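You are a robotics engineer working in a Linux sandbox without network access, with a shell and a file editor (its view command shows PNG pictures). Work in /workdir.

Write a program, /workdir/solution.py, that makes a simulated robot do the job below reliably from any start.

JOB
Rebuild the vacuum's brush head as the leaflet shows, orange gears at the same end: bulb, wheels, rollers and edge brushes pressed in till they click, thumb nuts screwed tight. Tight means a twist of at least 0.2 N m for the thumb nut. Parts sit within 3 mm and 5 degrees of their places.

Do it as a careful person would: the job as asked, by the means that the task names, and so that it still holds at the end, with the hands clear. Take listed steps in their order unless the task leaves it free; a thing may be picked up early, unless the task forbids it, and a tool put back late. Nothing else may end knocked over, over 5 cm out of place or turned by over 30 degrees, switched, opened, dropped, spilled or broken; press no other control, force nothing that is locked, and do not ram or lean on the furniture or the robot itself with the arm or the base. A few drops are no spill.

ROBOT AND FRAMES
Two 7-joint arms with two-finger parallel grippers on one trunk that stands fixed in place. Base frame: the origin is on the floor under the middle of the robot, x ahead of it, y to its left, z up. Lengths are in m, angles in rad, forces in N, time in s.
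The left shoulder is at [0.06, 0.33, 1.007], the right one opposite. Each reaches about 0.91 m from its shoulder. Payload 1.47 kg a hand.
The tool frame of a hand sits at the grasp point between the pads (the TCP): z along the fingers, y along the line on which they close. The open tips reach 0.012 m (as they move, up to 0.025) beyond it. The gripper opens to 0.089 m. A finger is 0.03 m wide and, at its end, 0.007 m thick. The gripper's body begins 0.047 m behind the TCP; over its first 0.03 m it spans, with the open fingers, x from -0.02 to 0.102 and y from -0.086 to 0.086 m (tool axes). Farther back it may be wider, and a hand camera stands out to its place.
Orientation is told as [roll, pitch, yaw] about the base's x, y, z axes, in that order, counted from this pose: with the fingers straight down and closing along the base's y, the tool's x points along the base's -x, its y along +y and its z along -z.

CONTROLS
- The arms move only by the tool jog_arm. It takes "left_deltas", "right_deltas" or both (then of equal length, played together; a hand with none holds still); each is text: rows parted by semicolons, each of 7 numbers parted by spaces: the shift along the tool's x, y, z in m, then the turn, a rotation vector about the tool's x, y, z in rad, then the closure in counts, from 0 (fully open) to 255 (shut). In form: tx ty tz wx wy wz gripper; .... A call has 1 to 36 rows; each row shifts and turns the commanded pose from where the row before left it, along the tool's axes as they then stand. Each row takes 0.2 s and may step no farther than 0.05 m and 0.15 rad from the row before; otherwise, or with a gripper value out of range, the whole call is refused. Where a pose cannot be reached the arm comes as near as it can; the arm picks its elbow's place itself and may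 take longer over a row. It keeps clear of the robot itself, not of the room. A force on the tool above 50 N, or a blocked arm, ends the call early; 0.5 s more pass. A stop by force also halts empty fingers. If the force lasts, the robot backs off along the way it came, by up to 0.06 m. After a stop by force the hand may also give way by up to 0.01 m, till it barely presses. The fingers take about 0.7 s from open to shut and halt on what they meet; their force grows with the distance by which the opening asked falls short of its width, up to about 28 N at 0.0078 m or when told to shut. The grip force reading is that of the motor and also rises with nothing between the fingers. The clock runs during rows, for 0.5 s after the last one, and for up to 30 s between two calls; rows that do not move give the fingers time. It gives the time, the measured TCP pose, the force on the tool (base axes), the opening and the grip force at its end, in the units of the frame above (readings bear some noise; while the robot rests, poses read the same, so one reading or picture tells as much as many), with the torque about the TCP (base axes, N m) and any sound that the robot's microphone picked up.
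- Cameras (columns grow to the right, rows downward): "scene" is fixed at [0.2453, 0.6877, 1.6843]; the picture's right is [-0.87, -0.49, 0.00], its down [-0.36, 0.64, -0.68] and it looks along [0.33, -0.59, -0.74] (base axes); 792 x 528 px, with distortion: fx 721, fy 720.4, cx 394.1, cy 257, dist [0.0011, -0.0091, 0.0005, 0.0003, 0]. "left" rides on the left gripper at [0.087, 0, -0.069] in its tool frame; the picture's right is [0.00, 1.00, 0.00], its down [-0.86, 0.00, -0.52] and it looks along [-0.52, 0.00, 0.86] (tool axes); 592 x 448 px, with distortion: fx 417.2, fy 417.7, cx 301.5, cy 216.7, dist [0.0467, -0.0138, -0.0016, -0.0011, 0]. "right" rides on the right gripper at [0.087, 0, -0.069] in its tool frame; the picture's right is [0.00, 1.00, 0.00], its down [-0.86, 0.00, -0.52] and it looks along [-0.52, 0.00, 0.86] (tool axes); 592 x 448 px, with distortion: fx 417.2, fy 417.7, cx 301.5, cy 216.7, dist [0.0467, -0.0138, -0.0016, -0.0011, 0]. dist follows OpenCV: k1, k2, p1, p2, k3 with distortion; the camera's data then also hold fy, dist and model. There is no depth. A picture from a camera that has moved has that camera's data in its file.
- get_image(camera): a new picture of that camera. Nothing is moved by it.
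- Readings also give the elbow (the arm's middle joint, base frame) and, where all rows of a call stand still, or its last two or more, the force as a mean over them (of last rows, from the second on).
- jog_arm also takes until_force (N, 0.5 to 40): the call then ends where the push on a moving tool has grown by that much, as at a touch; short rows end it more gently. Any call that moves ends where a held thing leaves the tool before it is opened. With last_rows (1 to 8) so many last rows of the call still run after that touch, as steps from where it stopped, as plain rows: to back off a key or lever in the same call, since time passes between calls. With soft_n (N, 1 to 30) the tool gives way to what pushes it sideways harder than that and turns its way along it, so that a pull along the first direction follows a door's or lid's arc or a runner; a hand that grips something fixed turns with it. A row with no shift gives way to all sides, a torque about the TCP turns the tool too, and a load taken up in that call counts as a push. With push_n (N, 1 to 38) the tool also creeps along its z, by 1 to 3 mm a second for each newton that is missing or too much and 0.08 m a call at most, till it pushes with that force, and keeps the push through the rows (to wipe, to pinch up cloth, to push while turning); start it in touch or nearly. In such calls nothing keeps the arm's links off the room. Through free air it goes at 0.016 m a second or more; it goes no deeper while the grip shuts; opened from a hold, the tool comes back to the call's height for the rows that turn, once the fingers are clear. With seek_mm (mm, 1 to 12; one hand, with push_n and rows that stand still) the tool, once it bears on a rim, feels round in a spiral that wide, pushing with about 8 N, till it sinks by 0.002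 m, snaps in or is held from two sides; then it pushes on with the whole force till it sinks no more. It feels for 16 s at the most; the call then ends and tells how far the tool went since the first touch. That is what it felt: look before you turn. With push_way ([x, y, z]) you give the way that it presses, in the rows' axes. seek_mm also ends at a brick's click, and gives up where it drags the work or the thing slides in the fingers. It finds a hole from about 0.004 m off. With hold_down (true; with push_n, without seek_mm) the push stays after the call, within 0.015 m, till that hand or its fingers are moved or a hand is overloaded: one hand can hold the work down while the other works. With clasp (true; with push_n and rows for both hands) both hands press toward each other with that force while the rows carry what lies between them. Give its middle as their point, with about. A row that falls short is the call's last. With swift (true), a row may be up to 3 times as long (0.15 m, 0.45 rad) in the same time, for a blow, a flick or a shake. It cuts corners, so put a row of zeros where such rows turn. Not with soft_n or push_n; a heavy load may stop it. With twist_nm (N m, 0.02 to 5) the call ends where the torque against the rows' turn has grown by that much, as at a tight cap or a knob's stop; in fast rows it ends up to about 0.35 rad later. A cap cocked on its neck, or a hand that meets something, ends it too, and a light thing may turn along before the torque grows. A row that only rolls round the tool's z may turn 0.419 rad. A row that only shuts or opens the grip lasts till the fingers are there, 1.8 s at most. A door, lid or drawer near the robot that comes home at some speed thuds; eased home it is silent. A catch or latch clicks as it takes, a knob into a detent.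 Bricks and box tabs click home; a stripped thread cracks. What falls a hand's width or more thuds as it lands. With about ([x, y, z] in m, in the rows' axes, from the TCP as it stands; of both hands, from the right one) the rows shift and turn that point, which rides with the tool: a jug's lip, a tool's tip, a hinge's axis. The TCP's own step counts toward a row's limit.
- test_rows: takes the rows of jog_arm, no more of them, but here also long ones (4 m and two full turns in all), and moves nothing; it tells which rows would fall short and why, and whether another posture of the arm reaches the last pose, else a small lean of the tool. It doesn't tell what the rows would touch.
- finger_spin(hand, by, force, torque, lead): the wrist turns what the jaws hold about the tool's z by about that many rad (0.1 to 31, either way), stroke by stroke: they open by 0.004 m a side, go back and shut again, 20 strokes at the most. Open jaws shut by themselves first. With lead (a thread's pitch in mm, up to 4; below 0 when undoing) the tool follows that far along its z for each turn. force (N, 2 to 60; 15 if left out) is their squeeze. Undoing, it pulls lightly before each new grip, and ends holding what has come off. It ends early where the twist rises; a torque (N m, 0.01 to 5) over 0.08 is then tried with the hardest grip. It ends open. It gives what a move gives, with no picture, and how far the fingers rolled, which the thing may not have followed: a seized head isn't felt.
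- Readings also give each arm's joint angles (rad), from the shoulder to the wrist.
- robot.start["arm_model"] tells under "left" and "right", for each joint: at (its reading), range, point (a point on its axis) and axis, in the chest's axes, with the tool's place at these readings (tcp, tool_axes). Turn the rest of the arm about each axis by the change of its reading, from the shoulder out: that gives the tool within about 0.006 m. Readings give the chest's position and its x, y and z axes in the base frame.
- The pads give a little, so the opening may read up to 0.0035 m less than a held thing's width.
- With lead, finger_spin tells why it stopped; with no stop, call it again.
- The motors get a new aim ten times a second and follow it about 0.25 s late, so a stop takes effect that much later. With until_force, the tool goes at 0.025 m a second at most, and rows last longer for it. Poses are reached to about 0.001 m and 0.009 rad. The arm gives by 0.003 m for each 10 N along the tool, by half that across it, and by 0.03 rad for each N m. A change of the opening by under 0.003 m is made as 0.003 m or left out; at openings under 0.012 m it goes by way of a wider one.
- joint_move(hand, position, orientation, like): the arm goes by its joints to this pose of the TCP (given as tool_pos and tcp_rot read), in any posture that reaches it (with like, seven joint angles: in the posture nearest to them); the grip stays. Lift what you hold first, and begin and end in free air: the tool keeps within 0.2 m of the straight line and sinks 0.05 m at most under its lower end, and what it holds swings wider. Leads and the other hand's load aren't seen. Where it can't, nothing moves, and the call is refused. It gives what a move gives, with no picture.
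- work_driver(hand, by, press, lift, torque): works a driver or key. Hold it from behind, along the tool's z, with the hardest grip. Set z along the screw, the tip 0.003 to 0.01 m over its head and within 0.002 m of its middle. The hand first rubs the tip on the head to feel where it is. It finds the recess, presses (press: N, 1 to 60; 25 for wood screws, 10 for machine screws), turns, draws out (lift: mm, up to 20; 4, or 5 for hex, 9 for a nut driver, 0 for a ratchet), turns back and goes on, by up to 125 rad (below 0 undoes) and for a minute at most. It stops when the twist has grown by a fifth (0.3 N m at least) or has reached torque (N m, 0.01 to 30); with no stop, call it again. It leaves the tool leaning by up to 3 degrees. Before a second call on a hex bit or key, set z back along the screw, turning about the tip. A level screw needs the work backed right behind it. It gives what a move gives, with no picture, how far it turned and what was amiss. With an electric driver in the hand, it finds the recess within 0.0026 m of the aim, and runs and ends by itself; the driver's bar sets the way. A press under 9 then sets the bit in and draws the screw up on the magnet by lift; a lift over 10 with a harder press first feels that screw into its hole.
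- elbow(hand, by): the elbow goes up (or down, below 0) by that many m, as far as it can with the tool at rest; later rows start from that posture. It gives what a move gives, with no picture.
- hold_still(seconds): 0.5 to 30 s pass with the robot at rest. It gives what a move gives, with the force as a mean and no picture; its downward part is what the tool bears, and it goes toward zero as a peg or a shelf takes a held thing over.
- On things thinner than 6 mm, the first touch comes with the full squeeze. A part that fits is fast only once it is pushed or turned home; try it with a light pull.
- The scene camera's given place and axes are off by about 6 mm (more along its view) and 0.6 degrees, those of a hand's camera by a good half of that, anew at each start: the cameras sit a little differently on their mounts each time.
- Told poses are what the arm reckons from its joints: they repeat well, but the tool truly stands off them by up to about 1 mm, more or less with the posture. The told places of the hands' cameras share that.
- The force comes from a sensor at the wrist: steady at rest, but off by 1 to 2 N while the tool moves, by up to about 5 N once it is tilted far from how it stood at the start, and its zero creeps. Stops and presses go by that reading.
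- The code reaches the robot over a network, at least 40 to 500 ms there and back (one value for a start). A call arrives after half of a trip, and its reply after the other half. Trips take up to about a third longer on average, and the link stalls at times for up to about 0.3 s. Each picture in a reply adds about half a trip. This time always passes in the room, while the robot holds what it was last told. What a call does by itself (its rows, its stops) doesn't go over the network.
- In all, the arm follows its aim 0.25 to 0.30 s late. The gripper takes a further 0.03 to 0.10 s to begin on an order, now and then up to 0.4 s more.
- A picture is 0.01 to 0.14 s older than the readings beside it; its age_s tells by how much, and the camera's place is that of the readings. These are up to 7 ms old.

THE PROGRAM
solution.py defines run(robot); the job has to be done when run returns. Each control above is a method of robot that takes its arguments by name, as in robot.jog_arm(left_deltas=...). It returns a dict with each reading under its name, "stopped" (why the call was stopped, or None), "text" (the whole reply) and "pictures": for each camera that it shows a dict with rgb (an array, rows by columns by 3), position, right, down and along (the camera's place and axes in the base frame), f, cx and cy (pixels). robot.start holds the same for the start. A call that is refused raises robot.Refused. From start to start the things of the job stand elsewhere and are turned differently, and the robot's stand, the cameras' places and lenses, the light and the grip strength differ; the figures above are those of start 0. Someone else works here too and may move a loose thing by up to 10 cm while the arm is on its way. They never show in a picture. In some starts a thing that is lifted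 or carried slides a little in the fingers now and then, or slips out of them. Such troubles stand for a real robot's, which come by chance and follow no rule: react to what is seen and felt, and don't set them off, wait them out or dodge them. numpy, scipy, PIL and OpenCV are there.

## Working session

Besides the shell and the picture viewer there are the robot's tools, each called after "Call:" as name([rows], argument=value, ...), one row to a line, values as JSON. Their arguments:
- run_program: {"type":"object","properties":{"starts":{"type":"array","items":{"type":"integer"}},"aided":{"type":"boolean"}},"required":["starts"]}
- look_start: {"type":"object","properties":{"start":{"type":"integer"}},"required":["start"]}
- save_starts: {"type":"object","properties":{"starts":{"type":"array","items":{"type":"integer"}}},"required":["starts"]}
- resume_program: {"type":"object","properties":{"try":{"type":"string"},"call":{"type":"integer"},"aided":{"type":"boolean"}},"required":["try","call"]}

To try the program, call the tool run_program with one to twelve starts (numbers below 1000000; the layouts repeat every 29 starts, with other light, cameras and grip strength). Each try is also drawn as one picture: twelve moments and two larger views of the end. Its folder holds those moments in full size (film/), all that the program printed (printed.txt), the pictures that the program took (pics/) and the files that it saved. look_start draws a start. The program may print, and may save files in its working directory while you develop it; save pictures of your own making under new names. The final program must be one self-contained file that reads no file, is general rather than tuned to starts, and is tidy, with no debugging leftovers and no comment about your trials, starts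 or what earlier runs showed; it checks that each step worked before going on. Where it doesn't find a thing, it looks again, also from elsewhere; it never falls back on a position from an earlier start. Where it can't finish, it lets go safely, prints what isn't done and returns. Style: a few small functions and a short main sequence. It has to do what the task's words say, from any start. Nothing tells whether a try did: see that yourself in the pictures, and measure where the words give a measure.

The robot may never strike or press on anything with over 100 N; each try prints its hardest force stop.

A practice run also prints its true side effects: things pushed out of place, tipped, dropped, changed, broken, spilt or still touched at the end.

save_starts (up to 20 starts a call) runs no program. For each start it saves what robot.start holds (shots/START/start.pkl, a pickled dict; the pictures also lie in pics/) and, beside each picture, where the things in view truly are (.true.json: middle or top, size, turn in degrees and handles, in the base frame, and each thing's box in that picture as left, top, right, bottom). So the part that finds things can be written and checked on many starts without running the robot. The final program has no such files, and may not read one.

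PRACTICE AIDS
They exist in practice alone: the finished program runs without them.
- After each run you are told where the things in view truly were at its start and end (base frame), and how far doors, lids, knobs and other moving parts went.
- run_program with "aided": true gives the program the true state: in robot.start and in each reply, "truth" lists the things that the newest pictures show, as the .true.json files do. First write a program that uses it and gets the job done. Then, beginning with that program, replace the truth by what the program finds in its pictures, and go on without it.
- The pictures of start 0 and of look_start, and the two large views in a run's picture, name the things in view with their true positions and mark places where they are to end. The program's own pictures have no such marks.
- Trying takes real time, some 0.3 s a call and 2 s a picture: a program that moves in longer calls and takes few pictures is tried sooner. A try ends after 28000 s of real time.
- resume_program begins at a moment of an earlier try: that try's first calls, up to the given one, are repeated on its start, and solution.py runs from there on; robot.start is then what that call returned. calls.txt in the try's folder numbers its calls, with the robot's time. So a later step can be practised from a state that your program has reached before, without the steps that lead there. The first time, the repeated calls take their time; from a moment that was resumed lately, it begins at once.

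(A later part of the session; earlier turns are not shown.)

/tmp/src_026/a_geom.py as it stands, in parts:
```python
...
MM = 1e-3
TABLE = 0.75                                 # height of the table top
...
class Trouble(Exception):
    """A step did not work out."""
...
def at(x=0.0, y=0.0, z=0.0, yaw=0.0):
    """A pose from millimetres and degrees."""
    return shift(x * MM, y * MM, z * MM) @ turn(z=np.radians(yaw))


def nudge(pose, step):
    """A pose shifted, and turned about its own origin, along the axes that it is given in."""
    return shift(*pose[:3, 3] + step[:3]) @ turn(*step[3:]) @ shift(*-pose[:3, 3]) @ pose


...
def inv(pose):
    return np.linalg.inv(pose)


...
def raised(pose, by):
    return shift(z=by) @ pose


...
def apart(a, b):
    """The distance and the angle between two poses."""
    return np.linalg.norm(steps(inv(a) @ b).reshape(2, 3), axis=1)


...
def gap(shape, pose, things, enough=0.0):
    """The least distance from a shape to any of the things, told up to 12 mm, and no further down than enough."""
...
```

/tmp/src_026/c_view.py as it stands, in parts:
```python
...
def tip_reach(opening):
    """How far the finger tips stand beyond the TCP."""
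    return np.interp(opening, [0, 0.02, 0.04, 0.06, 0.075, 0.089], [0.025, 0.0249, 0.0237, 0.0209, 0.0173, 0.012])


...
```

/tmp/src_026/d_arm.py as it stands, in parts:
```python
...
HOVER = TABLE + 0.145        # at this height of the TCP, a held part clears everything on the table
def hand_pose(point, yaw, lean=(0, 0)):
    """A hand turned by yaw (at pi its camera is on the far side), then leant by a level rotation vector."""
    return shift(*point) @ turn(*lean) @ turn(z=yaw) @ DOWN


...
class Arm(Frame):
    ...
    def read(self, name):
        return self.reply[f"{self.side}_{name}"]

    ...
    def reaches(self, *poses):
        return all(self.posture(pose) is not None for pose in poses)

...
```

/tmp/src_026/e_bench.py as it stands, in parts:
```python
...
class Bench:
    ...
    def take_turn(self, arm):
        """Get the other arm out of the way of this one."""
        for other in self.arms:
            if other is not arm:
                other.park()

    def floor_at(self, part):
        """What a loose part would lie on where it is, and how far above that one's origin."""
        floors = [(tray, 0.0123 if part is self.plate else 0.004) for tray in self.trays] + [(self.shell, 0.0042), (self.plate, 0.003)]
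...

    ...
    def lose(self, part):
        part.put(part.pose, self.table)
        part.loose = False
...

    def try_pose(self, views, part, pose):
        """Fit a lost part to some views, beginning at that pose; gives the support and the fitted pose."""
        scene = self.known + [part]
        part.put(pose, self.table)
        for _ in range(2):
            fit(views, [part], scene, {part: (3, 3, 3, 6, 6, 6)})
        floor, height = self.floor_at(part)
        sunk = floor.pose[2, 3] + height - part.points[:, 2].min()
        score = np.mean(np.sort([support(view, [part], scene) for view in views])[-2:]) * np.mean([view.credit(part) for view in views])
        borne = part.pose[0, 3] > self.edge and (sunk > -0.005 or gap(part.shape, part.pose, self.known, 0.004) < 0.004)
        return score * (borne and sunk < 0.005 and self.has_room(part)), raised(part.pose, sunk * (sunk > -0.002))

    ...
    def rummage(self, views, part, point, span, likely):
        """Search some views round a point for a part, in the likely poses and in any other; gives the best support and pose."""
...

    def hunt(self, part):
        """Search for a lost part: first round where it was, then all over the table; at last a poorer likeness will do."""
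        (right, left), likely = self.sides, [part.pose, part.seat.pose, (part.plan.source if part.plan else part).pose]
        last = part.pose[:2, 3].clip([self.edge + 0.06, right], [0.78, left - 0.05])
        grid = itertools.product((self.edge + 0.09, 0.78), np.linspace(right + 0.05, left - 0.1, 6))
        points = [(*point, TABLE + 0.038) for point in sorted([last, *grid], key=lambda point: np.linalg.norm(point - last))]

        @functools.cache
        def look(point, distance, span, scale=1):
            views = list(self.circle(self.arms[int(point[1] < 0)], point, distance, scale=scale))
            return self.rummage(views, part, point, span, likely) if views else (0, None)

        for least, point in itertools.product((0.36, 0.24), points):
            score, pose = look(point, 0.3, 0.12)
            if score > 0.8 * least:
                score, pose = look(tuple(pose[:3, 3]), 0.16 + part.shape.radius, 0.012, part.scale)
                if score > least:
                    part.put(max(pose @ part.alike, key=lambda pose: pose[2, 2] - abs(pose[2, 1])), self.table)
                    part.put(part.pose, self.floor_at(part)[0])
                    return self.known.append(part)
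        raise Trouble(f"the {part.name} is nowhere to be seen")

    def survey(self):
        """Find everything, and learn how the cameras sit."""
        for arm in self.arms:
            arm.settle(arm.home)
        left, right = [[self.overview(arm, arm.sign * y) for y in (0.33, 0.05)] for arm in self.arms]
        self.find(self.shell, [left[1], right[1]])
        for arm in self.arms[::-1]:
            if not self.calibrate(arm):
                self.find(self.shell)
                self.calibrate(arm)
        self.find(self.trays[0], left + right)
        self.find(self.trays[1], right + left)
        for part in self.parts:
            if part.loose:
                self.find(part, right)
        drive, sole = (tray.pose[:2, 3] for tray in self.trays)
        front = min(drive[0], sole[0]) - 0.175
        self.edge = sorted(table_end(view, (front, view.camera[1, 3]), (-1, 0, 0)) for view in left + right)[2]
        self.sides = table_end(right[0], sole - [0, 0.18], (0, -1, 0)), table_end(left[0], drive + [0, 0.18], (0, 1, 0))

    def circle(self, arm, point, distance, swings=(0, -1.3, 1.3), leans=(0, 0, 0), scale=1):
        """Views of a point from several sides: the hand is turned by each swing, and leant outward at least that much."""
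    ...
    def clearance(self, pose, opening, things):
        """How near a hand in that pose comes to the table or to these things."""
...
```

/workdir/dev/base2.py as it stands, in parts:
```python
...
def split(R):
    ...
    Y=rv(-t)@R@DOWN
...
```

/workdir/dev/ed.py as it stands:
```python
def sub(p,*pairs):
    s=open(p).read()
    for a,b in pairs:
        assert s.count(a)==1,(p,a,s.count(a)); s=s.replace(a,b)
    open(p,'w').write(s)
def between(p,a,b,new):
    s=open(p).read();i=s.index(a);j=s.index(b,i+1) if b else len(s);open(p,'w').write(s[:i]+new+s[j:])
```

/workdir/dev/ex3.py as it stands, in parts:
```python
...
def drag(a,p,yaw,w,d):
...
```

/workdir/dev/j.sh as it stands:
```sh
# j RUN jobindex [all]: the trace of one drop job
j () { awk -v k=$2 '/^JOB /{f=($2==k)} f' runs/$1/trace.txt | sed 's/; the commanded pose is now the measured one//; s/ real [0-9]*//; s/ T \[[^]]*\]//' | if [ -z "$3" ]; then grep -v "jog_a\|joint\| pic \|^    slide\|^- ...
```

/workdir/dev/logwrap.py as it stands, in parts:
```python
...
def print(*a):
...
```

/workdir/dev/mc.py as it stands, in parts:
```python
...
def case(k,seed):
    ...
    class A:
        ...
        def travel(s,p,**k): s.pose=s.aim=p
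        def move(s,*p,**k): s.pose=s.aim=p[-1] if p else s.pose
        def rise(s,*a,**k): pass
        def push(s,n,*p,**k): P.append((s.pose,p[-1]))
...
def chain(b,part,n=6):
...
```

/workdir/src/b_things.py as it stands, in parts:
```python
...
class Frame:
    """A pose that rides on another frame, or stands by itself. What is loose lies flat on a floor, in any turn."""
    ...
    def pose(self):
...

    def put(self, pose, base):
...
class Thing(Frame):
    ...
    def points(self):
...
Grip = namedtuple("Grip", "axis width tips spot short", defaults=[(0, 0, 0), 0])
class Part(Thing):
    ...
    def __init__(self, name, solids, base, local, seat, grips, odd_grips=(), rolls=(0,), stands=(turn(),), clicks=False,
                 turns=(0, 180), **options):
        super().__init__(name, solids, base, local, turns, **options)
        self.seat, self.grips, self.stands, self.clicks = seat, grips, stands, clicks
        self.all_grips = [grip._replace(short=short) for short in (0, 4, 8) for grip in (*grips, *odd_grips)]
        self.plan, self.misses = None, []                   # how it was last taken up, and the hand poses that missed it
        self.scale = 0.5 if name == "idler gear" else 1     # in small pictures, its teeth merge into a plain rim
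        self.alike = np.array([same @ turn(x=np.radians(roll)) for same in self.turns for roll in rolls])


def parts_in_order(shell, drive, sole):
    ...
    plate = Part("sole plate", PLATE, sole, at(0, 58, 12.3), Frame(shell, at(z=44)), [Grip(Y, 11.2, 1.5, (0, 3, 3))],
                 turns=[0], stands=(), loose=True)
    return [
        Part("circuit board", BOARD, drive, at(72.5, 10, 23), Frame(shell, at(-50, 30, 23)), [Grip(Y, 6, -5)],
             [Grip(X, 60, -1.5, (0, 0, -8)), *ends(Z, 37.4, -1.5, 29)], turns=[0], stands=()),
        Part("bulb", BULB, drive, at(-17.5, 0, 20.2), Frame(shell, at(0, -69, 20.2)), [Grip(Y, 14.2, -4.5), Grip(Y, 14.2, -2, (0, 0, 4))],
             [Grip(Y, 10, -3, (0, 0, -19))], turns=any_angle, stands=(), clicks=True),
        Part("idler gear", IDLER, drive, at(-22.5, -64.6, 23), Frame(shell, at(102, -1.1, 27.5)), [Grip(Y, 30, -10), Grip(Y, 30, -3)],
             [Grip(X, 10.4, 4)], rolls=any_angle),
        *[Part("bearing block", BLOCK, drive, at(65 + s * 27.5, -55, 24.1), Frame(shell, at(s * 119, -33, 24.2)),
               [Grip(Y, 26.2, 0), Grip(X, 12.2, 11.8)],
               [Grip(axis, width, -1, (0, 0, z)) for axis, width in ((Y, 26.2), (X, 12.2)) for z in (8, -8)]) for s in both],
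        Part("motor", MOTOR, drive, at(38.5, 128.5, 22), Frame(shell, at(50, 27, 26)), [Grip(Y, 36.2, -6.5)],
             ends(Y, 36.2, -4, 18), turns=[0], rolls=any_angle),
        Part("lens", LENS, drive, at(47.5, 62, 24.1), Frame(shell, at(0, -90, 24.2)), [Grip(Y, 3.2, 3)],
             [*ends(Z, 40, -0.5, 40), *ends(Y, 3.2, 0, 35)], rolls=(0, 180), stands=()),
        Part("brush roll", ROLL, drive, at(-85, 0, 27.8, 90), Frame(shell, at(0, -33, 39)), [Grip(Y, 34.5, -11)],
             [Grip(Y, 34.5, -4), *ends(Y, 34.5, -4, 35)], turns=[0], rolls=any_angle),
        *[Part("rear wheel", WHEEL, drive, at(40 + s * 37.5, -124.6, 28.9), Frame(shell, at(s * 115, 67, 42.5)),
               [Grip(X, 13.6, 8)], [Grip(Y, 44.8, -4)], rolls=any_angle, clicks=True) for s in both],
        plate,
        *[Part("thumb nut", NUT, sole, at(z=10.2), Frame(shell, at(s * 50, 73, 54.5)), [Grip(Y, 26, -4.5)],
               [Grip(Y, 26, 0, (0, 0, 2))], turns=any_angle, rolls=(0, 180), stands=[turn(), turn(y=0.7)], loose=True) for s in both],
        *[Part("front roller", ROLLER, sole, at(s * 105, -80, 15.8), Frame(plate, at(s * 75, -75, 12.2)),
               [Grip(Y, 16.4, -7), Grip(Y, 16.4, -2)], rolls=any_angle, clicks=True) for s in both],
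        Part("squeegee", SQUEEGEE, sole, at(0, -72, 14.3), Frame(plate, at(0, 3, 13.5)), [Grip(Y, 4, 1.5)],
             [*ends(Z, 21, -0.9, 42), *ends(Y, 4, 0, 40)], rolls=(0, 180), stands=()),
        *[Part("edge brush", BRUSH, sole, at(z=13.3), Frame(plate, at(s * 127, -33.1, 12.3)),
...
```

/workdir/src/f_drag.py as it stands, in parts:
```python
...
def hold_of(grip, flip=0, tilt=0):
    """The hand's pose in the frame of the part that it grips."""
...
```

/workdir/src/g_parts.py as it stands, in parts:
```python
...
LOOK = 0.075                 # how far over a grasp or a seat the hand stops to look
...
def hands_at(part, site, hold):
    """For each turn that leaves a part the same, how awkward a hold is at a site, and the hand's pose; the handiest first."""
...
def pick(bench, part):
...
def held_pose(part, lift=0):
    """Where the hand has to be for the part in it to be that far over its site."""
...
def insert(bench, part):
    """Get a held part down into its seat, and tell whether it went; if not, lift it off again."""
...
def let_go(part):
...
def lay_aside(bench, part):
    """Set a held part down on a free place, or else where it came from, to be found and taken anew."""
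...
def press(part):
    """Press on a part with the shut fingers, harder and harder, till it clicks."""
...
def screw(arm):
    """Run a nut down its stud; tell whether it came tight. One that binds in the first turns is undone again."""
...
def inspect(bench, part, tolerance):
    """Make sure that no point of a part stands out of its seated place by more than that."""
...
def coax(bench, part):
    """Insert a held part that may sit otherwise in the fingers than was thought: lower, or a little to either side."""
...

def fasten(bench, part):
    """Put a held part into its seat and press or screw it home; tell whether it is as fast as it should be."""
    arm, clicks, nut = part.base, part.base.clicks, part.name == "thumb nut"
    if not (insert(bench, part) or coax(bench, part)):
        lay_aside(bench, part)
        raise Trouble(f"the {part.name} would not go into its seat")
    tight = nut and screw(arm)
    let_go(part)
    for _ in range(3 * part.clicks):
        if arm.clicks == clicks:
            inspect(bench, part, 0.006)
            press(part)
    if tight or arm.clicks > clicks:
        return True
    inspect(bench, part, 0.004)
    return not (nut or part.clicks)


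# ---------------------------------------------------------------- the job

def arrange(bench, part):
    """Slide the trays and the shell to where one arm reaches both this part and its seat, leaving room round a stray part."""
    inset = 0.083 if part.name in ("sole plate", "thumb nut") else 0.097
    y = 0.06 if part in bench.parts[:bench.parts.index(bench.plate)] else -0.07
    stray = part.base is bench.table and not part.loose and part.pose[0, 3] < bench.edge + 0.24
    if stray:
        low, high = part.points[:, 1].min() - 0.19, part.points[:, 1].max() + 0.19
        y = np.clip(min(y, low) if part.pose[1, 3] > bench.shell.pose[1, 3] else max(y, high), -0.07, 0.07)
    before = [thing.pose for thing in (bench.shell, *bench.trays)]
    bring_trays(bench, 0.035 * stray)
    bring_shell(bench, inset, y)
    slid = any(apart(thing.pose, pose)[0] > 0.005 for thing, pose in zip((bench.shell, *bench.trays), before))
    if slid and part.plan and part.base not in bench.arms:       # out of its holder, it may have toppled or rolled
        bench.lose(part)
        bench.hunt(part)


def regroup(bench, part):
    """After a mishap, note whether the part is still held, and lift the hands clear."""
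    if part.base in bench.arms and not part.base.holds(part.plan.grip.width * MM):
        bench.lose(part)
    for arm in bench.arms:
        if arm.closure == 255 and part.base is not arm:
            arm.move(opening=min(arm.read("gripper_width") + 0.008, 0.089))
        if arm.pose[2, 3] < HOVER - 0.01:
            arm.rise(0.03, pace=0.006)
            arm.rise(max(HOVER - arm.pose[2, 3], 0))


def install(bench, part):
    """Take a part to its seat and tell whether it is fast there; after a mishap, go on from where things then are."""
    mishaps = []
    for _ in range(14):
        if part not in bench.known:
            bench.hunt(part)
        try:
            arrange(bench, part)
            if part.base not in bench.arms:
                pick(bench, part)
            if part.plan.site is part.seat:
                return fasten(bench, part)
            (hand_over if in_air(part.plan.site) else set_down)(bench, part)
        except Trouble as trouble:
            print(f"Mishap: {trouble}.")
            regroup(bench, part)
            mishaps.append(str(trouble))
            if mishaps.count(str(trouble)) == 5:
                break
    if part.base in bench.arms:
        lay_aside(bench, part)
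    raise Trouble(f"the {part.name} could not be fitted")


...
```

```bash
cd /workdir; cat > /tmp/prof.py <<'EOF'
import sys;A=sys.argv[1:];sys.argv=sys.argv[:1]
exec(open('/workdir/dev/mc.py').read().split("if __name__")[0])
import cProfile,pstats
b,part=case(int(A[0]),int(A[1]))
pr=cProfile.Profile();pr.enable();print(chain(b,part));pr.disable()
pstats.Stats(pr).sort_stats('cumtime').print_stats(22)
EOF
export OMP_NUM_THREADS=1; (timeout 300 python3 /tmp/prof.py 1 2 2>&1 | cut -c1-150 | grep -v "^$" > /tmp/pa.txt &); timeout 300 python3 /tmp/prof.py 8 3 2>&1 | cut -c1-150 | grep -v "^$"; cat /tmp/pa.txt
```

```text
(True, ['TEASE[ 0. 30.] 30s', 'LAY[0.69 0.43] l Y(-4,(0,0,0),0) 0>0 29s', 'STAND[0.68 0.43] l Y(-4,(0,0,0),0) 40>50 4s', 'SEAT l X(8,(0,0,0),0) 10>10 
         20999262 function calls (20158465 primitive calls) in 64.950 seconds
   Ordered by: cumulative time
   List reduced from 325 to 22 due to restriction <22>
   ncalls  tottime  percall  cumtime  percall filename:lineno(function)
        1    0.000    0.000   64.951   64.951 <string>:55(chain)
        4    0.002    0.000   62.820   15.705 /workdir/src/g_parts.py:145(next_move)
       12    0.005    0.000   62.161    5.180 /workdir/src/g_parts.py:86(plan_move)
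      406    0.102    0.000   60.926    0.150 /workdir/src/g_parts.py:31(best_stance)
    11878    0.103    0.000   51.804    0.004 /workdir/src/e_bench.py:301(clearance)
     7418    1.389    0.000   51.006    0.007 /workdir/src/a_geom.py:223(gap)
    35026   10.596    0.000   37.639    0.001 /workdir/src/a_geom.py:185(distance)
        5    0.004    0.001   33.869    6.774 /workdir/src/g_parts.py:135(onward)
        3    0.000    0.000   28.767    9.589 /workdir/src/g_parts.py:150(onto)
   497118   23.299    0.000   23.299    0.000 {method 'reduce' of 'numpy.ufunc' objects}
    66099    0.064    0.000   13.566    0.000 {method 'max' of 'numpy.ndarray' objects}
     1768    2.111    0.001    9.886    0.006 /workdir/src/d_arm.py:54(posture)
        1    0.000    0.000    8.411    8.411 {built-in method builtins.next}
        2    0.000    0.000    8.411    4.205 /workdir/src/g_parts.py:155(<genexpr>)
    97022    2.196    0.000    4.560    0.000 /workdir/src/a_geom.py:181(near)
   195678    0.250    0.000    3.864    0.000 /workdir/src/a_geom.py:48(inv)
642196/230319    1.541    0.000    2.798    0.000 /workdir/src/b_things.py:69(pose)
   104866    0.089    0.000    2.401    0.000 {method 'all' of 'numpy.ndarray' objects}
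(True, ['AIR l Y(-3,(0,0,-19),4) 17>70 54s', 'SEAT r Y(-2,(0,0,4),0) 10>10'])
         17764259 function calls (16865960 primitive calls) in 56.416 seconds
   Ordered by: cumulative time
   List reduced from 225 to 22 due to restriction <22>
   ncalls  tottime  percall  cumtime  percall filename:lineno(function)
        1    0.000    0.000   56.417   56.417 <string>:55(chain)
     20/3    0.009    0.000   56.414   18.805 /workdir/src/g_parts.py:86(plan_move)
        1    0.000    0.000   54.410   54.410 /workdir/src/g_parts.py:145(next_move)
        1    0.000    0.000   54.410   54.410 /workdir/src/g_parts.py:135(onward)
      394    0.139    0.000   54.141    0.137 /workdir/src/g_parts.py:31(best_stance)
    12291    0.201    0.000   47.947    0.004 /workdir/src/e_bench.py:301(clearance)
    10125    1.872    0.000   46.854    0.005 /workdir/src/a_geom.py:223(gap)
       18    0.000    0.000   43.946    2.441 /workdir/src/g_parts.py:127(relay)
    39994    8.767    0.000   31.679    0.001 /workdir/src/a_geom.py:185(distance)
   406683   18.254    0.000   18.254    0.000 {method 'reduce' of 'numpy.ufunc' objects}
    50636    0.061    0.000   10.414    0.000 {method 'max' of 'numpy.ndarray' objects}
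   248422    0.346    0.000    5.339    0.000 /workdir/src/a_geom.py:48(inv)
      858    0.987    0.001    4.903    0.006 /workdir/src/d_arm.py:54(posture)
    71496    1.888    0.000    3.776    0.000 /workdir/src/a_geom.py:181(near)
690472/248620    2.005    0.000    3.564    0.000 /workdir/src/b_things.py:69(pose)
690472/248620    0.516    0.000    2.771    0.000 /workdir/src/b_things.py:65(ground)
     1110    0.159    0.000    2.414    0.002 /workdir/src/g_parts.py:20(hands_at)
       20    0.019    0.001    2.197    0.110 /workdir/src/g_parts.py:76(holds_between)
```

```bash
cd /workdir; cat > /tmp/e2.py <<'EOF'
import sys;sys.path.insert(0,'/workdir/dev')
from ed import *
between('src/a_geom.py','        beyond = [np.maximum(self.boxes[:, 0] - points[:, None]','    def hides','''        points, (low, high) = np.transpose(points).copy(), self.boxes.transpose(1, 0, 2)[..., None]
        beyond = [np.maximum(low - points, points - high)]
        for axis, middle, radius, half, _ in self.rods:
            along, u, v = np.roll(points - middle[:, None], -axis, 0)
            beyond.append([[np.hypot(u, v) - radius, np.abs(along) - half, u * 0 - 1]])
        for middle, radius in self.balls:
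            out = np.linalg.norm(points - middle[:, None], axis=0) - radius
            beyond.append([[out, out * 0 - 1, out * 0 - 1]])
        beyond = np.vstack(beyond)
        return (np.sqrt((np.maximum(beyond, 0) ** 2).sum(1)) + np.minimum(beyond.max(1), 0)).min(0)

''')
between('src/g_parts.py','def tease_out','def approach','''def finger_room(bench, part, pose):
    """How much room the fingers have at best, to take a part in that pose from above."""
    site = Frame(bench.table, inv(bench.table.pose) @ pose)
    hands = [(grip, sorted((option for tilt in range(0, 360, 30) for option in hands_at(part, site, hold_of(grip, 0, tilt))[:1]),
                           key=lambda option: option[0])) for grip in part.all_grips if not grip.short]
    return max(bench.clearance(raised(options[0][1] @ at(yaw=flip), 0.004), grip.width * MM + 0.006, bench.others(part))
               for grip, options in hands if options for flip in (0, 180))


def tease_out(bench, part):
    """Drag a part to where the fingers have more room, with their shut tips on top of it."""
    arm, others, start, drags = bench.arms[int(part.pose[1, 3] < 0)], bench.others(part), part.pose, []
    lifted = min(gap(part.shape, raised(start, 0.002), others, -0.01), 0.0005) - 0.0004
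    for angle, spin in itertools.product(np.arange(12) * np.pi / 6, (0, -0.25, 0.25)):
        step = np.r_[0.012 * np.cos(angle), 0.012 * np.sin(angle), 0, 0, 0, spin]
        free = len(list(itertools.takewhile(lambda k: gap(part.shape, raised(nudge(start, k * step), 0.002), others, lifted) > lifted
                                            and nudge(start, k * step)[0, 3] > min(bench.edge + 0.02, start[0, 3]), (1, 2, 3, 4))))
        for count in {(free + 1) // 2, free} - {0}:
            end = nudge(start, count * step)
            again = sum(apart(end, miss)[0] < 0.015 for miss in part.misses)
            drags.append((finger_room(bench, part, end) - 0.004 * again - 0.001 * abs(spin), count * step))
    top = np.r_[start[:2, 3], part.points[:, 2].max() + tip_reach(0)]
    for (_, step), yaw in itertools.product(sorted(drags, key=lambda drag: -drag[0]), np.pi + np.arange(8) * np.pi / 4):
        ends = hand_pose(top, yaw), nudge(hand_pose(top, yaw), step)
        if min(bench.clearance(end, 0, others) for end in ends) > 0 and arm.reaches(raised(ends[0], LOOK), *ends):
            bench.take_turn(arm)
            arm.travel(raised(ends[0], 0.01), opening=0)
            arm.move(raised(ends[0], -0.025), until_force=3)
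            arm.push(4, *[nudge(arm.pose, share * step) for share in np.linspace(0, 1, 17)[1:]])
            arm.rise(0.03, pace=0.01)
            break
    part.misses.append(start)
    bench.lose(part)


''')
EOF
python3 /tmp/e2.py; export OMP_NUM_THREADS=1; (timeout 500 python3 dev/mc.py 0,2,6 0 6 > /tmp/mcA.txt 2>&1 &) ; timeout 500 python3 dev/mc.py 13,8,1 0 6 > /tmp/mcB.txt 2>&1; sleep 20; cat /tmp/mcA.txt /tmp/mcB.txt | cut -c1-260
```

```text
ok   0 0 circui shell e0.48 [-100    3] up[ 0. -1.  0.] | TEASE[-12. -21.] 2s | AIR r X(-1.5,(0,0,-8),0) 10>80 0s | SEAT l Y(-5,(0,0,0),0) 0>0
ok   0 1 circui shell e0.53 [-43 -40] up[-0. -1.  0.] | AIR l X(-1.5,(0,0,-8),0) 10>80 1s | SEAT r Y(-5,(0,0,0),0) 20>20
ok   0 2 circui shell e0.48 [-53 -43] up[-0.  1.  0.] | AIR r X(-1.5,(0,0,-8),0) 20>70 1s | SEAT l Y(-5,(0,0,0),0) 0>0
DEAD 0 3 circui shell e0.53 [-78  59] up[ 0. -0. -1.] | TEASE[-42.  24.] 1s | TEASE[-21. -12.] 0s | TEASE[-10.   6.] 1s | TEASE[-42. -24.] 0s | TEASE[24.  0.] 0s | TEASE[12.  0.] 1s
ok   0 4 circui drive tray e0.48 [83 -3] up[1. 0. 0.] | AIR l Z(-1.5,(29,0,0),0) 2>90 3s | SEAT r Y(-5,(0,0,0),0) 0>0
ok   0 5 circui shell e0.53 [-29 -15] up[-0.  1.  0.] | AIR r Z(-1.5,(-29,0,0),0) 0>90 0s | SEAT l Y(-5,(0,0,0),0) 10>10
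ok   2 0 idler  drive tray e0.48 [ 71 -81] up[0.9 0.  0.5] | TEASE[-24.  42.] 5s | SEAT l Y(-3,(0,0,0),0) 26>40 0s
ok   2 1 idler  drive tray e0.53 [-45  13] up[0.9 0.  0.5] | STAND[0.61 0.6 ] l Y(-3,(0,0,0),0) 25>40 3s | SEAT l Y(-3,(0,0,0),0) 0>0 0s
ok   2 2 idler  drive tray e0.48 [41 -9] up[-0.  -0.1  1. ] | SEAT l Y(-3,(0,0,0),0) 12>10 1s
ok   2 3 idler  drive tray e0.53 [-43   0] up[-0.   0.1  1. ] | STAND[0.67 0.4 ] l X(4,(0,0,0),0) 5>0 3s | SEAT l Y(-3,(0,0,0),0) 0>0 1s
DEAD 2 4 idler  shell e0.48 [121  20] up[0.9 0.  0.5] | TEASE[21. 12.] 4s | TEASE[  0. -12.] 4s | TEASE[-6. 10.] 4s | TEASE[-10.  -6.] 4s | TEASE[ 0. 11.] 4s | TEASE[12.  0.] 5s
ok   2 5 idler  shell e0.53 [-65 -60] up[-0.9  0.   0.5] | SEAT l Y(-3,(0,0,0),0) 33>36 0s
ok   6 0 lens shell e0.48 [-13 -75] up[-0.   0.1  1. ] | AIR l Y(0,(35,0,0),0) 50>50 6s | SEAT r Y(3,(0,0,0),0) 20>20
ok   6 1 lens table e0.53 [627 239] up[ 0. -1.  0.] | AIR l Z(-0.5,(40,0,0),0) 0>90 0s | SEAT r Y(3,(0,0,0),0) 0>0
ok   6 2 lens shell e0.48 [ 39 -69] up[-0.   0.2  1. ] | SEAT r Y(3,(0,0,0),0) 41>40 0s
ok   6 3 lens shell e0.53 [  2 -34] up[-0.  1.  0.] | AIR l Z(-0.5,(40,0,0),0) 0>90 0s | SEAT r Y(3,(0,0,0),0) 0>0
ok   6 4 lens table e0.48 [576 242] up[-0.  1.  0.] | AIR l Z(-0.5,(40,0,0),0) 0>90 0s | SEAT r Y(3,(0,0,0),0) 0>0
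ok   6 5 lens shell e0.53 [  2 -27] up[-0.  1.  0.] | TEASE[-6. 10.] 1s | AIR l Z(-0.5,(40,0,0),0) 0>90 0s | SEAT r Y(3,(0,0,0),0) 0>0
ok   1 7 bulb drive tray e0.53 [ 8 -5] up[ 1.  -0.1  0.1] | AIR l Y(-3,(0,0,-19),4) 15>70 24s | SEAT r Y(-2,(0,0,4),0) 0>0
ok   13 0 front  sole plate e0.48 [107 -87] up[-0.  0.  1.] | SEAT r Y(-7,(0,0,0),0) 2>0 0s
ok   13 1 front  sole tray e0.53 [-135  -39] up[-0.   0.1  1. ] | SEAT r Y(-2,(0,0,0),0) 16>0 1s
ok   13 2 front  table e0.48 [ 499 -250] up[-0.   0.1  1. ] | SEAT r Y(-2,(0,0,0),0) 4>0 0s
ok   13 3 front  sole tray e0.53 [-118 -107] up[-0.  0.  1.] | STAND[ 0.73 -0.37] r Y(-7,(0,0,0),8) 20>20 6s | SEAT r Y(-7,(0,0,0),0) 0>0 0s
ok   13 4 front  sole tray e0.48 [  72 -104] up[-0.   0.1  1. ] | SEAT r Y(-2,(0,0,0),0) 4>0 1s
ok   13 5 front  sole tray e0.53 [ -19 -105] up[0. 0. 1.] | SEAT r Y(-7,(0,0,0),0) 1>0 0s
ok   8 0 rear w table e0.48 [584 255] up[-1.   0.   0.3] | STAND[0.55 0.6 ] l Y(-4,(0,0,0),0) 16>60 1s | SEAT l X(8,(0,0,0),0) 1>0 0s
ok   8 1 rear w shell e0.53 [-79   1] up[ 1.  -0.   0.3] | TEASE[ 0. 12.] 7s | TEASE[  0. -48.] 5s | LAY[ 0.61 -0.16] l Y(-4,(0,0,0),4) 21>8 74s | STAND[ 0.61 -0.16] r Y(-4,(0,0,0),0) 43>30 1s | SEAT r X(8,(0,0,0),0) 0>0 0s
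ok   8 2 rear w drive tray e0.48 [ 70 -93] up[-0.   0.2  1. ] | SEAT l X(8,(0,0,0),0) 11>0 0s
ok   8 3 rear w shell e0.53 [-14   2] up[-1. -0.  0.] | TEASE[ 0. 48.] 6s | LAY[0.69 0.43] l Y(-4,(0,0,0),0) 0>0 9s | STAND[0.68 0.43] l Y(-4,(0,0,0),0) 40>50 2s | SEAT l X(8,(0,0,0),0) 10>10 0s
ok   8 4 rear w shell e0.48 [ 58 -70] up[-0.   0.1  1. ] | STAND[ 0.56 -0.16] l X(8,(0,0,0),8) 5>10 4s | SEAT l X(8,(0,0,0),0) 0>0 0s
ok   8 5 rear w table e0.53 [589 246] up[-0.  0.  1.] | SEAT l X(8,(0,0,0),0) 0>20 0s
ok   1 0 bulb table e0.48 [597 248] up[1.  0.1 0.1] | AIR l Y(-3,(0,0,-19),0) 4>80 8s | SEAT r Y(-2,(0,0,4),0) 0>0
ok   1 1 bulb drive tray e0.53 [101 -16] up[-1.   0.1  0.1] | TEASE[ 0. 48.] 3s | LAY[0.61 0.59] l Y(-2,(0,0,4),0) 8>8 14s | AIR l Y(-3,(0,0,-19),0) 7>80 6s | SEAT r Y(-2,(0,0,4),0) 0>0
ok   1 2 bulb shell e0.48 [-68 -30] up[-1.   0.1  0.1] | AIR l Y(-3,(0,0,-19),4) 17>70 12s | SEAT r Y(-2,(0,0,4),0) 10>10
ok   1 3 bulb drive tray e0.53 [10 -2] up[ 1.  -0.   0.1] | LAY[0.61 0.36] l Y(-2,(0,0,4),0) 3>3 21s | AIR l Y(-3,(0,0,-19),4) 16>70 7s | SEAT r Y(-2,(0,0,4),0) 0>0
ok   1 4 bulb shell e0.48 [-11 -48] up[-1.   0.1  0.1] | LAY[ 0.56 -0.17] l Y(-2,(0,0,4),0) 13>13 27s | AIR r Y(-3,(0,0,-19),0) 7>80 9s | SEAT l Y(-2,(0,0,4),0) 0>0
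ok   1 5 bulb shell e0.53 [-37 -46] up[-1.  -0.1  0.1] | AIR l Y(-3,(0,0,-19),0) 6>80 12s | SEAT r Y(-2,(0,0,4),0) 0>0
```

```bash
cd /workdir; cat > /tmp/e3.py <<'EOF'
import sys;sys.path.insert(0,'/workdir/dev')
from ed import *
sub('src/b_things.py',
 ('[Grip(X, 10.4, 4)], rolls=any_angle)','[Grip(X, 10.4, 4), Grip(Y, 4.8, 0, (6.2, 0, 0))], rolls=any_angle)'),
 ('[Grip(Y, 44.8, -4)], rolls=any_angle','[Grip(Y, 44.8, -4), Grip(Y, 5, 0, (8, 0, 0))], rolls=any_angle'),
 ('for z in (8, -8)]) for s in both]','for z in (8, -8)]\n               + [Grip(Z, 40, -3)]) for s in both]'),
 ('# how it was last taken up, and the hand poses that missed it','# how it was last taken up, and the poses that came to nothing'))
sub('src/e_bench.py',
 ('''        borne = part.pose[0, 3] > self.edge and (sunk > -0.005 or gap(part.shape, part.pose, self.known, 0.004) < 0.004)
''','''        floored = sunk > -0.005 and (floor is not self.table or part.pose[0, 3] > self.edge)
        borne = floored or gap(part.shape, part.pose, self.known, 0.004) < 0.004
'''))
between('src/e_bench.py','    def hunt','    def survey','''    def hunt(self, part):
        """Search for a lost part: round where it was, in its seat and holder, then all over the table; at last a poorer likeness will do."""
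        (right, left), likely = self.sides, [part.pose, (part.plan.source if part.plan else part).pose, part.seat.pose]
        last = part.pose[:2, 3].clip([self.edge + 0.02, right], [0.78, left - 0.05])
        grid = itertools.product((self.edge + 0.07, 0.78), np.linspace(right + 0.05, left - 0.1, 6))
        points = [(*point, TABLE + 0.038) for point in sorted([last, *grid], key=lambda point: np.linalg.norm(point - last))]

        @functools.cache
        def look(point, distance, span, scale=1):
            views = list(self.circle(self.arms[int(point[1] < 0)], point, distance, scale=scale))
            return self.rummage(views, part, point, span, likely) if views else (0, None)

        def leads():
            for least, point in itertools.product((0.36, 0.24), points):
                score, pose = look(point, 0.3, 0.12)
                if score > 0.8 * least:
                    yield least, pose
                if point is points[0]:
                    yield from ((least, pose) for pose in likely[1:] if least > 0.3 and pose[2, 3] < HOVER)

        for least, pose in leads():
            score, pose = look(tuple(pose[:3, 3]), 0.16 + part.shape.radius, 0.012, part.scale)
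            if score > least:
                part.put(max(pose @ part.alike, key=lambda pose: pose[2, 2] - abs(pose[2, 1])), self.table)
                part.put(part.pose, self.floor_at(part)[0])
                return self.known.append(part)
        raise Trouble(f"the {part.name} is nowhere to be seen")

''')
between('src/g_parts.py','def fasten','# ---------------------------------------------------------------- the job','''def regrip(part):
    """Take hold again of a nut that sits on its stud; the fingers stay high enough to follow it down."""
    arm, grasp = part.plan.arm, raised(part.pose @ part.plan.grasp, 0.003)
    arm.travel(raised(grasp, 0.03), opening=part.plan.openings[1])
    arm.move(grasp, until_force=5)
    arm.move(opening=0)


def fasten(bench, part):
    """Put a held part into its seat and press or screw it home; tell whether it is as fast as it should be."""
    arm, clicks, nut = part.base, part.base.clicks, part.name == "thumb nut"
    if not (insert(bench, part) or coax(bench, part)):
        lay_aside(bench, part)
        raise Trouble(f"the {part.name} would not go into its seat")
    for _ in range(4):
        tight = nut and screw(arm)
        if nut or part.base is arm:
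            let_go(part)
        if tight or arm.clicks > clicks:
            return True
        inspect(bench, part, 0.008 if nut else 0.006 if part.clicks else 0.004)
        if nut:
            regrip(part)
        elif part.clicks:
            press(part)
        else:
            return True
    return arm.clicks > clicks


''')
EOF
python3 /tmp/e3.py; grep -n "def fasten" -A25 src/g_parts.py | head -5; grep -h "fing" runs/026_start303/trace.txt | cut -c1-400 | head; grep -h "fing" runs/024_start297/trace.txt | cut -c1-400
```

```text
457:def fasten(bench, part):
458-    """Put a held part into its seat and press or screw it home; tell whether it is as fast as it should be."""
459-    arm, clicks, nut = part.base, part.base.clicks, part.name == "thumb nut"
460-    if not (insert(bench, part) or coax(bench, part)):
461-        lay_aside(bench, part)
Mishap: the sole plate slipped out of the fingers.
Mishap: the thumb nut slipped out of the fingers.
  #145 t488 finge R {'by': 31, 'force': 25, 'torque': 0.3, 'lead': 1.0} [689.6, -120.3, 91.1] [2.1, -10.2, 117.2] F [0.6, -0.5, 0.8] T [0.05, 0.02, 0.0] w0.0 f23  the grip shut on nothing [('fingers rolled', 16.598), ('strokes', 6)]
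Mishap: the thumb nut slipped out of the fingers.
  #189 t644 finge R {'by': 31, 'force': 25, 'torque': 0.3, 'lead': 1.0} [682.2, -15.1, 82.5] [0.4, -0.3, 49.2] F [0.3, -0.3, -0.2] T [0.07, 0.04, 0.0] w38.3 f0   [('fingers rolled', 15.708), ('strokes', 6)]
  #190 t705 finge R {'by': 31, 'force': 25, 'torque': 0.3, 'lead': 1.0} [682.1, -14.9, 81.1] [-0.3, -0.5, 38.7] F [0.5, -0.3, 0.0] T [0.06, 0.08, 0.01] w38.0 f0   [('fingers rolled', 15.882), ('strokes', 6)]
  #191 t751 finge R {'by': 31, 'force': 25, 'torque': 0.3, 'lead': 1.0} [680.5, -13.7, 80.9] [-0.5, 0.4, -166.9] F [0.4, -0.4, 0.0] T [0.08, 0.07, 0.0] w38.0 f0  the twist at the wrist rose to the torque asked for [('fingers rolled', 6.528), ('strokes', 5)]
Mishap: the front roller slipped out of the fingers.
Mishap: the front roller slipped out of the fingers.
Mishap: the squeegee slipped out of the fingers.
  #344 t858 finge R {'by': 31, 'force': 25, 'torque': 0.3, 'lead': 1.0} [654.0, -118.3, 82.1] [-0.2, 0.1, 20.0] F [0.0, -0.2, -0.8] T [0.04, 0.01, -0.01] w39.2 f0 q3 -0.48  [('fingers rolled', 20.769), ('strokes', 7)]
  #345 t918 finge R {'by': 31, 'force': 25, 'torque': 0.3, 'lead': 1.0} [653.7, -119.8, 80.9] [1.1, 0.0, 29.7] F [-0.1, -0.2, -0.4] T [0.05, 0.0, -0.01] w38.0 f0 q3 -0.43  [('fingers rolled', 15.533), ('strokes', 6)]
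  #346 t963 finge R {'by': 31, 'force': 25, 'torque': 0.3, 'lead': 1.0} [653.3, -119.0, 79.5] [-0.8, 0.7, -118.6] F [0.1, -0.3, -0.5] T [0.06, 0.03, -0.01] w37.6 f0  the twist at the wrist rose to the torque asked for [('fingers rolled', 6.772), ('strokes', 5)]
  #423 t1209 finge R {'by': 31, 'force': 25, 'torque': 0.3, 'lead': 1.0} [660.3, -20.1, 79.1] [-0.9, 0.2, 36.8] F [0.1, -0.2, -0.4] T [0.06, 0.02, -0.01] w38.9 f0   [('fingers rolled', 15.882), ('strokes', 6)]
  #424 t1271 finge R {'by': 31, 'force': 25, 'torque': 0.3, 'lead': 1.0} [659.6, -20.7, 76.8] [-0.5, 0.3, 36.1] F [0.1, 0.0, -0.5] T [0.02, 0.03, -0.01] w38.9 f0   [('fingers rolled', 15.708), ('strokes', 6)]
  #425 t1315 finge R {'by': 31, 'force': 25, 'torque': 0.3, 'lead': 1.0} [659.4, -20.4, 75.9] [0.5, -0.1, -167.2] F [-0.1, -0.3, -0.4] T [0.07, -0.01, 0.0] w39.2 f0  the twist at the wrist rose to the torque asked for [('fingers rolled', 6.336), ('strokes', 5)]
```

```bash
cd /workdir; cat > /tmp/e4.py <<'EOF'
import sys;sys.path.insert(0,'/workdir/dev')
from ed import *
between('src/g_parts.py','def regrip','# ---------------------------------------------------------------- the job','''def tighten(bench, part):
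    """Screw a held nut tight and tell whether it is; where the fingers lose it on its stud, they take it anew."""
    arm = part.base
    for attempt in range(4):
        if attempt:
            inspect(bench, part, 0.008)
            arm.travel(raised(part.pose @ part.plan.grasp, 0.03), opening=part.plan.openings[1])
            arm.move(raised(arm.aim, -0.029), until_force=5)
            arm.move(opening=0)
        tight = screw(arm)
        let_go(part)
        if tight:
            return True
    return False


def fasten(bench, part):
    """Put a held part into its seat and press or screw it home; tell whether it is as fast as it should be."""
    arm, clicks = part.base, part.base.clicks
    if not (insert(bench, part) or coax(bench, part)):
        lay_aside(bench, part)
        raise Trouble(f"the {part.name} would not go into its seat")
    if part.name == "thumb nut":
        return tighten(bench, part)
    let_go(part)
    for _ in range(4 * part.clicks):
        if arm.clicks == clicks:
            inspect(bench, part, 0.006)
            press(part)
    if arm.clicks == clicks:
        inspect(bench, part, 0.004)
    return arm.clicks > clicks or not part.clicks


''')
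sub('src/g_parts.py',
('''            arrange(bench, part)
            if part.base not in bench.arms:
                pick(bench, part)
''','''            if part.base not in bench.arms:
                arrange(bench, part)
                pick(bench, part)
            elif not part.base.reaches(held_pose(part), held_pose(part, LOOK)):
                fetch(bench, part)
'''),
('def regroup','''def fetch(bench, part):
    """Bring the site of a held part back within reach with the other hand; failing that, lay the part aside."""
    try:
        arrange(bench, part)
        if not part.base.reaches(held_pose(part), held_pose(part, LOOK)):
            raise Trouble(f"the place for the {part.name} stays out of reach")
    except Trouble:
        lay_aside(bench, part)
        raise


def regroup'''))
EOF
python3 /tmp/e4.py; source dev/j.sh; j 026_start302 1 | head -50;  j 026_start302 7 | head -50
```

```text
JOB 1 slide
    next_move === bulb left (1, 14.2, -4.5, (0, 0, 0)) grasp [0.0, 0.0, 20.4, 0.0, 0.0, -80.0] open [0.03  0.019] 
    match drive tray span 0.012 -> 0.58 [631.0, 410.3, -0.2, 0.1, -0.1, -90.5]
    confirm bulb True 0.75 seat 373.3
    locate bulb local [-17.7, 0.1, 20.2, 0.0, 0.0, 0.0] true [0.8, 1.0, 0.0] yaw -91.0 tilt 0
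SLIDE bulb
    held bulb true [0.1, 0.2, -7.1] yaw -112.0 tilt 0
    match shell span 0.012 -> 0.48 [623.8, 60.2, -0.1, 0.0, -0.0, -92.1]
    held bulb true [0.6, 0.0, -6.5] yaw -112.0 tilt 0
    lower bulb HIGH 30.0
    rub bulb 0.002 RUBBED 29.1
    lower bulb HIGH 29.1
    rub bulb 0.003 RUBBED 27.1
    lower bulb HIGH 27.3
    rub bulb 0.004 RUBBED 26.8
    lower bulb HIGH 26.8
    held bulb true [0.6, 0.0, -6.6] yaw -112.0 tilt 0
    match drive tray span 0.012 -> 0.57 [631.9, 410.3, -0.4, 0.2, -0.2, -90.5]
    held bulb true [-0.1, -0.0, -7.4] yaw -112.0 tilt 1
    lower bulb HIGH 7.5
    gauge bulb slid [0.6, -0.8, 7.2]
    held bulb true [-1.1, -1.1, 0.2] yaw -112.0 tilt 0
    match shell span 0.012 -> 0.52 [626.8, 54.5, 0.2, 0.0, -0.0, -92.7]
    held bulb true [-1.2, -0.5, 0.6] yaw -113.0 tilt 0
    lower bulb HIGH 20.8
    rub bulb 0.002 RUBBED 19.9
    lower bulb HIGH 19.9
    rub bulb 0.003 RUBBED 19.6
    lower bulb HIGH 19.8
    rub bulb 0.004 RUBBED 20.6
    lower bulb HIGH 20.7
    held bulb true [-4.3, -0.1, 0.4] yaw -113.0 tilt 0
    match shell span 0.012 -> 0.56 [631.9, 49.9, 0.1, -0.1, 0.0, -92.3]
    held bulb true [-4.7, -0.5, -0.0] yaw -112.0 tilt 0
    lower bulb HIGH 20.7
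    rub bulb 0.002 RUBBED 20.6
    lower bulb HIGH 20.5
    rub bulb 0.003 RUBBED 20.4
    lower bulb HIGH 20.5
    rub bulb 0.004 RUBBED 19.4
    lower bulb HIGH 19.6
    held bulb true [2.7, -1.3, -0.1] yaw -112.0 tilt 1
    match shell span 0.012 -> 0.48 [630.5, 46.6, 0.1, 0.0, 0.0, -92.8]
    held bulb true [3.0, -1.7, 0.2] yaw -112.0 tilt 1
    lower bulb HIGH 22.3
    rub bulb 0.002 RUBBED 22.2
    lower bulb HIGH 22.3
    rub bulb 0.003 RUBBED 19.5
    lower bulb HIGH 19.5
    rub bulb 0.004 RUBBED 19.6
JOB 7 seat
    next_move === brush roll left (1, 34.5, -11, (0, 0, 0)) grasp [0.0, 0.0, 13.0, 0.0, 0.0, 180.0] open [0.05 0.05] 
    match drive tray span 0.012 -> 0.64 [631.4, 411.0, -0.2, 0.0, -0.2, -90.1]
    confirm brush roll True 0.78 seat 439.6
    locate brush roll local [-84.9, -0.3, 27.6, -0.1, 0.1, 90.1] true [0.8, 1.0, 0.8] yaw 0.0 tilt 11
DROP brush roll [595.6, 57.5, 862.2, 0.3, 0.1, -89.4]
Mishap: the brush roll slipped out of the fingers.
    rummage brush roll 3 views span 0.120 -> 0.79 [595.2, 58.1, 788.8, -2.2, 2.3, -89.4]
    rummage brush roll 3 views span 0.012 -> 0.63 [595.5, 58.7, 789.3, -0.3, 0.3, -89.3]
    hunt brush roll on shell [-0.8, -34.2, 39.2, -0.3, -0.2, 0.1] true [0.5, -0.7, -0.3] yaw -90.0 tilt 11
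    next_move === brush roll right (1, 34.5, -11, (0, 0, 0)) grasp [0.0, 0.0, 13.0, 0.0, 0.0, 0.0] open [0.05 0.05] 
    match shell span 0.012 -> 0.62 [631.0, 57.3, 0.1, -0.1, -0.1, -89.7]
    confirm brush roll True 0.77 seat 1.5
    locate brush roll local [-1.0, -34.2, 39.0, -0.3, -0.3, 0.1] true [-0.8, -0.2, -0.1] yaw -90.0 tilt 11
    held brush roll true [-0.5, -0.2, 0.3] yaw -90.0 tilt 11
    match shell span 0.012 -> 0.63 [630.6, 57.9, -0.2, -0.0, -0.1, -89.8]
    held brush roll true [0.3, 0.6, -0.4] yaw -90.0 tilt 11
    lower brush roll HIGH 0.7
    match shell span 0.012 -> 0.62 [629.9, 57.6, 0.1, -0.1, 0.0, -89.7]
    seatfit brush roll 3 views 0.69 out 0.7 [0.1, 0.5, 0.2]
    seatfit brush roll 3 views 0.71 out 0.7 [0.1, 0.5, 0.2]
    inspect brush roll true [-0.1, -0.6, 0.0] yaw -90.0 tilt 11
RESULT 7 brush roll seat True t 1110
```

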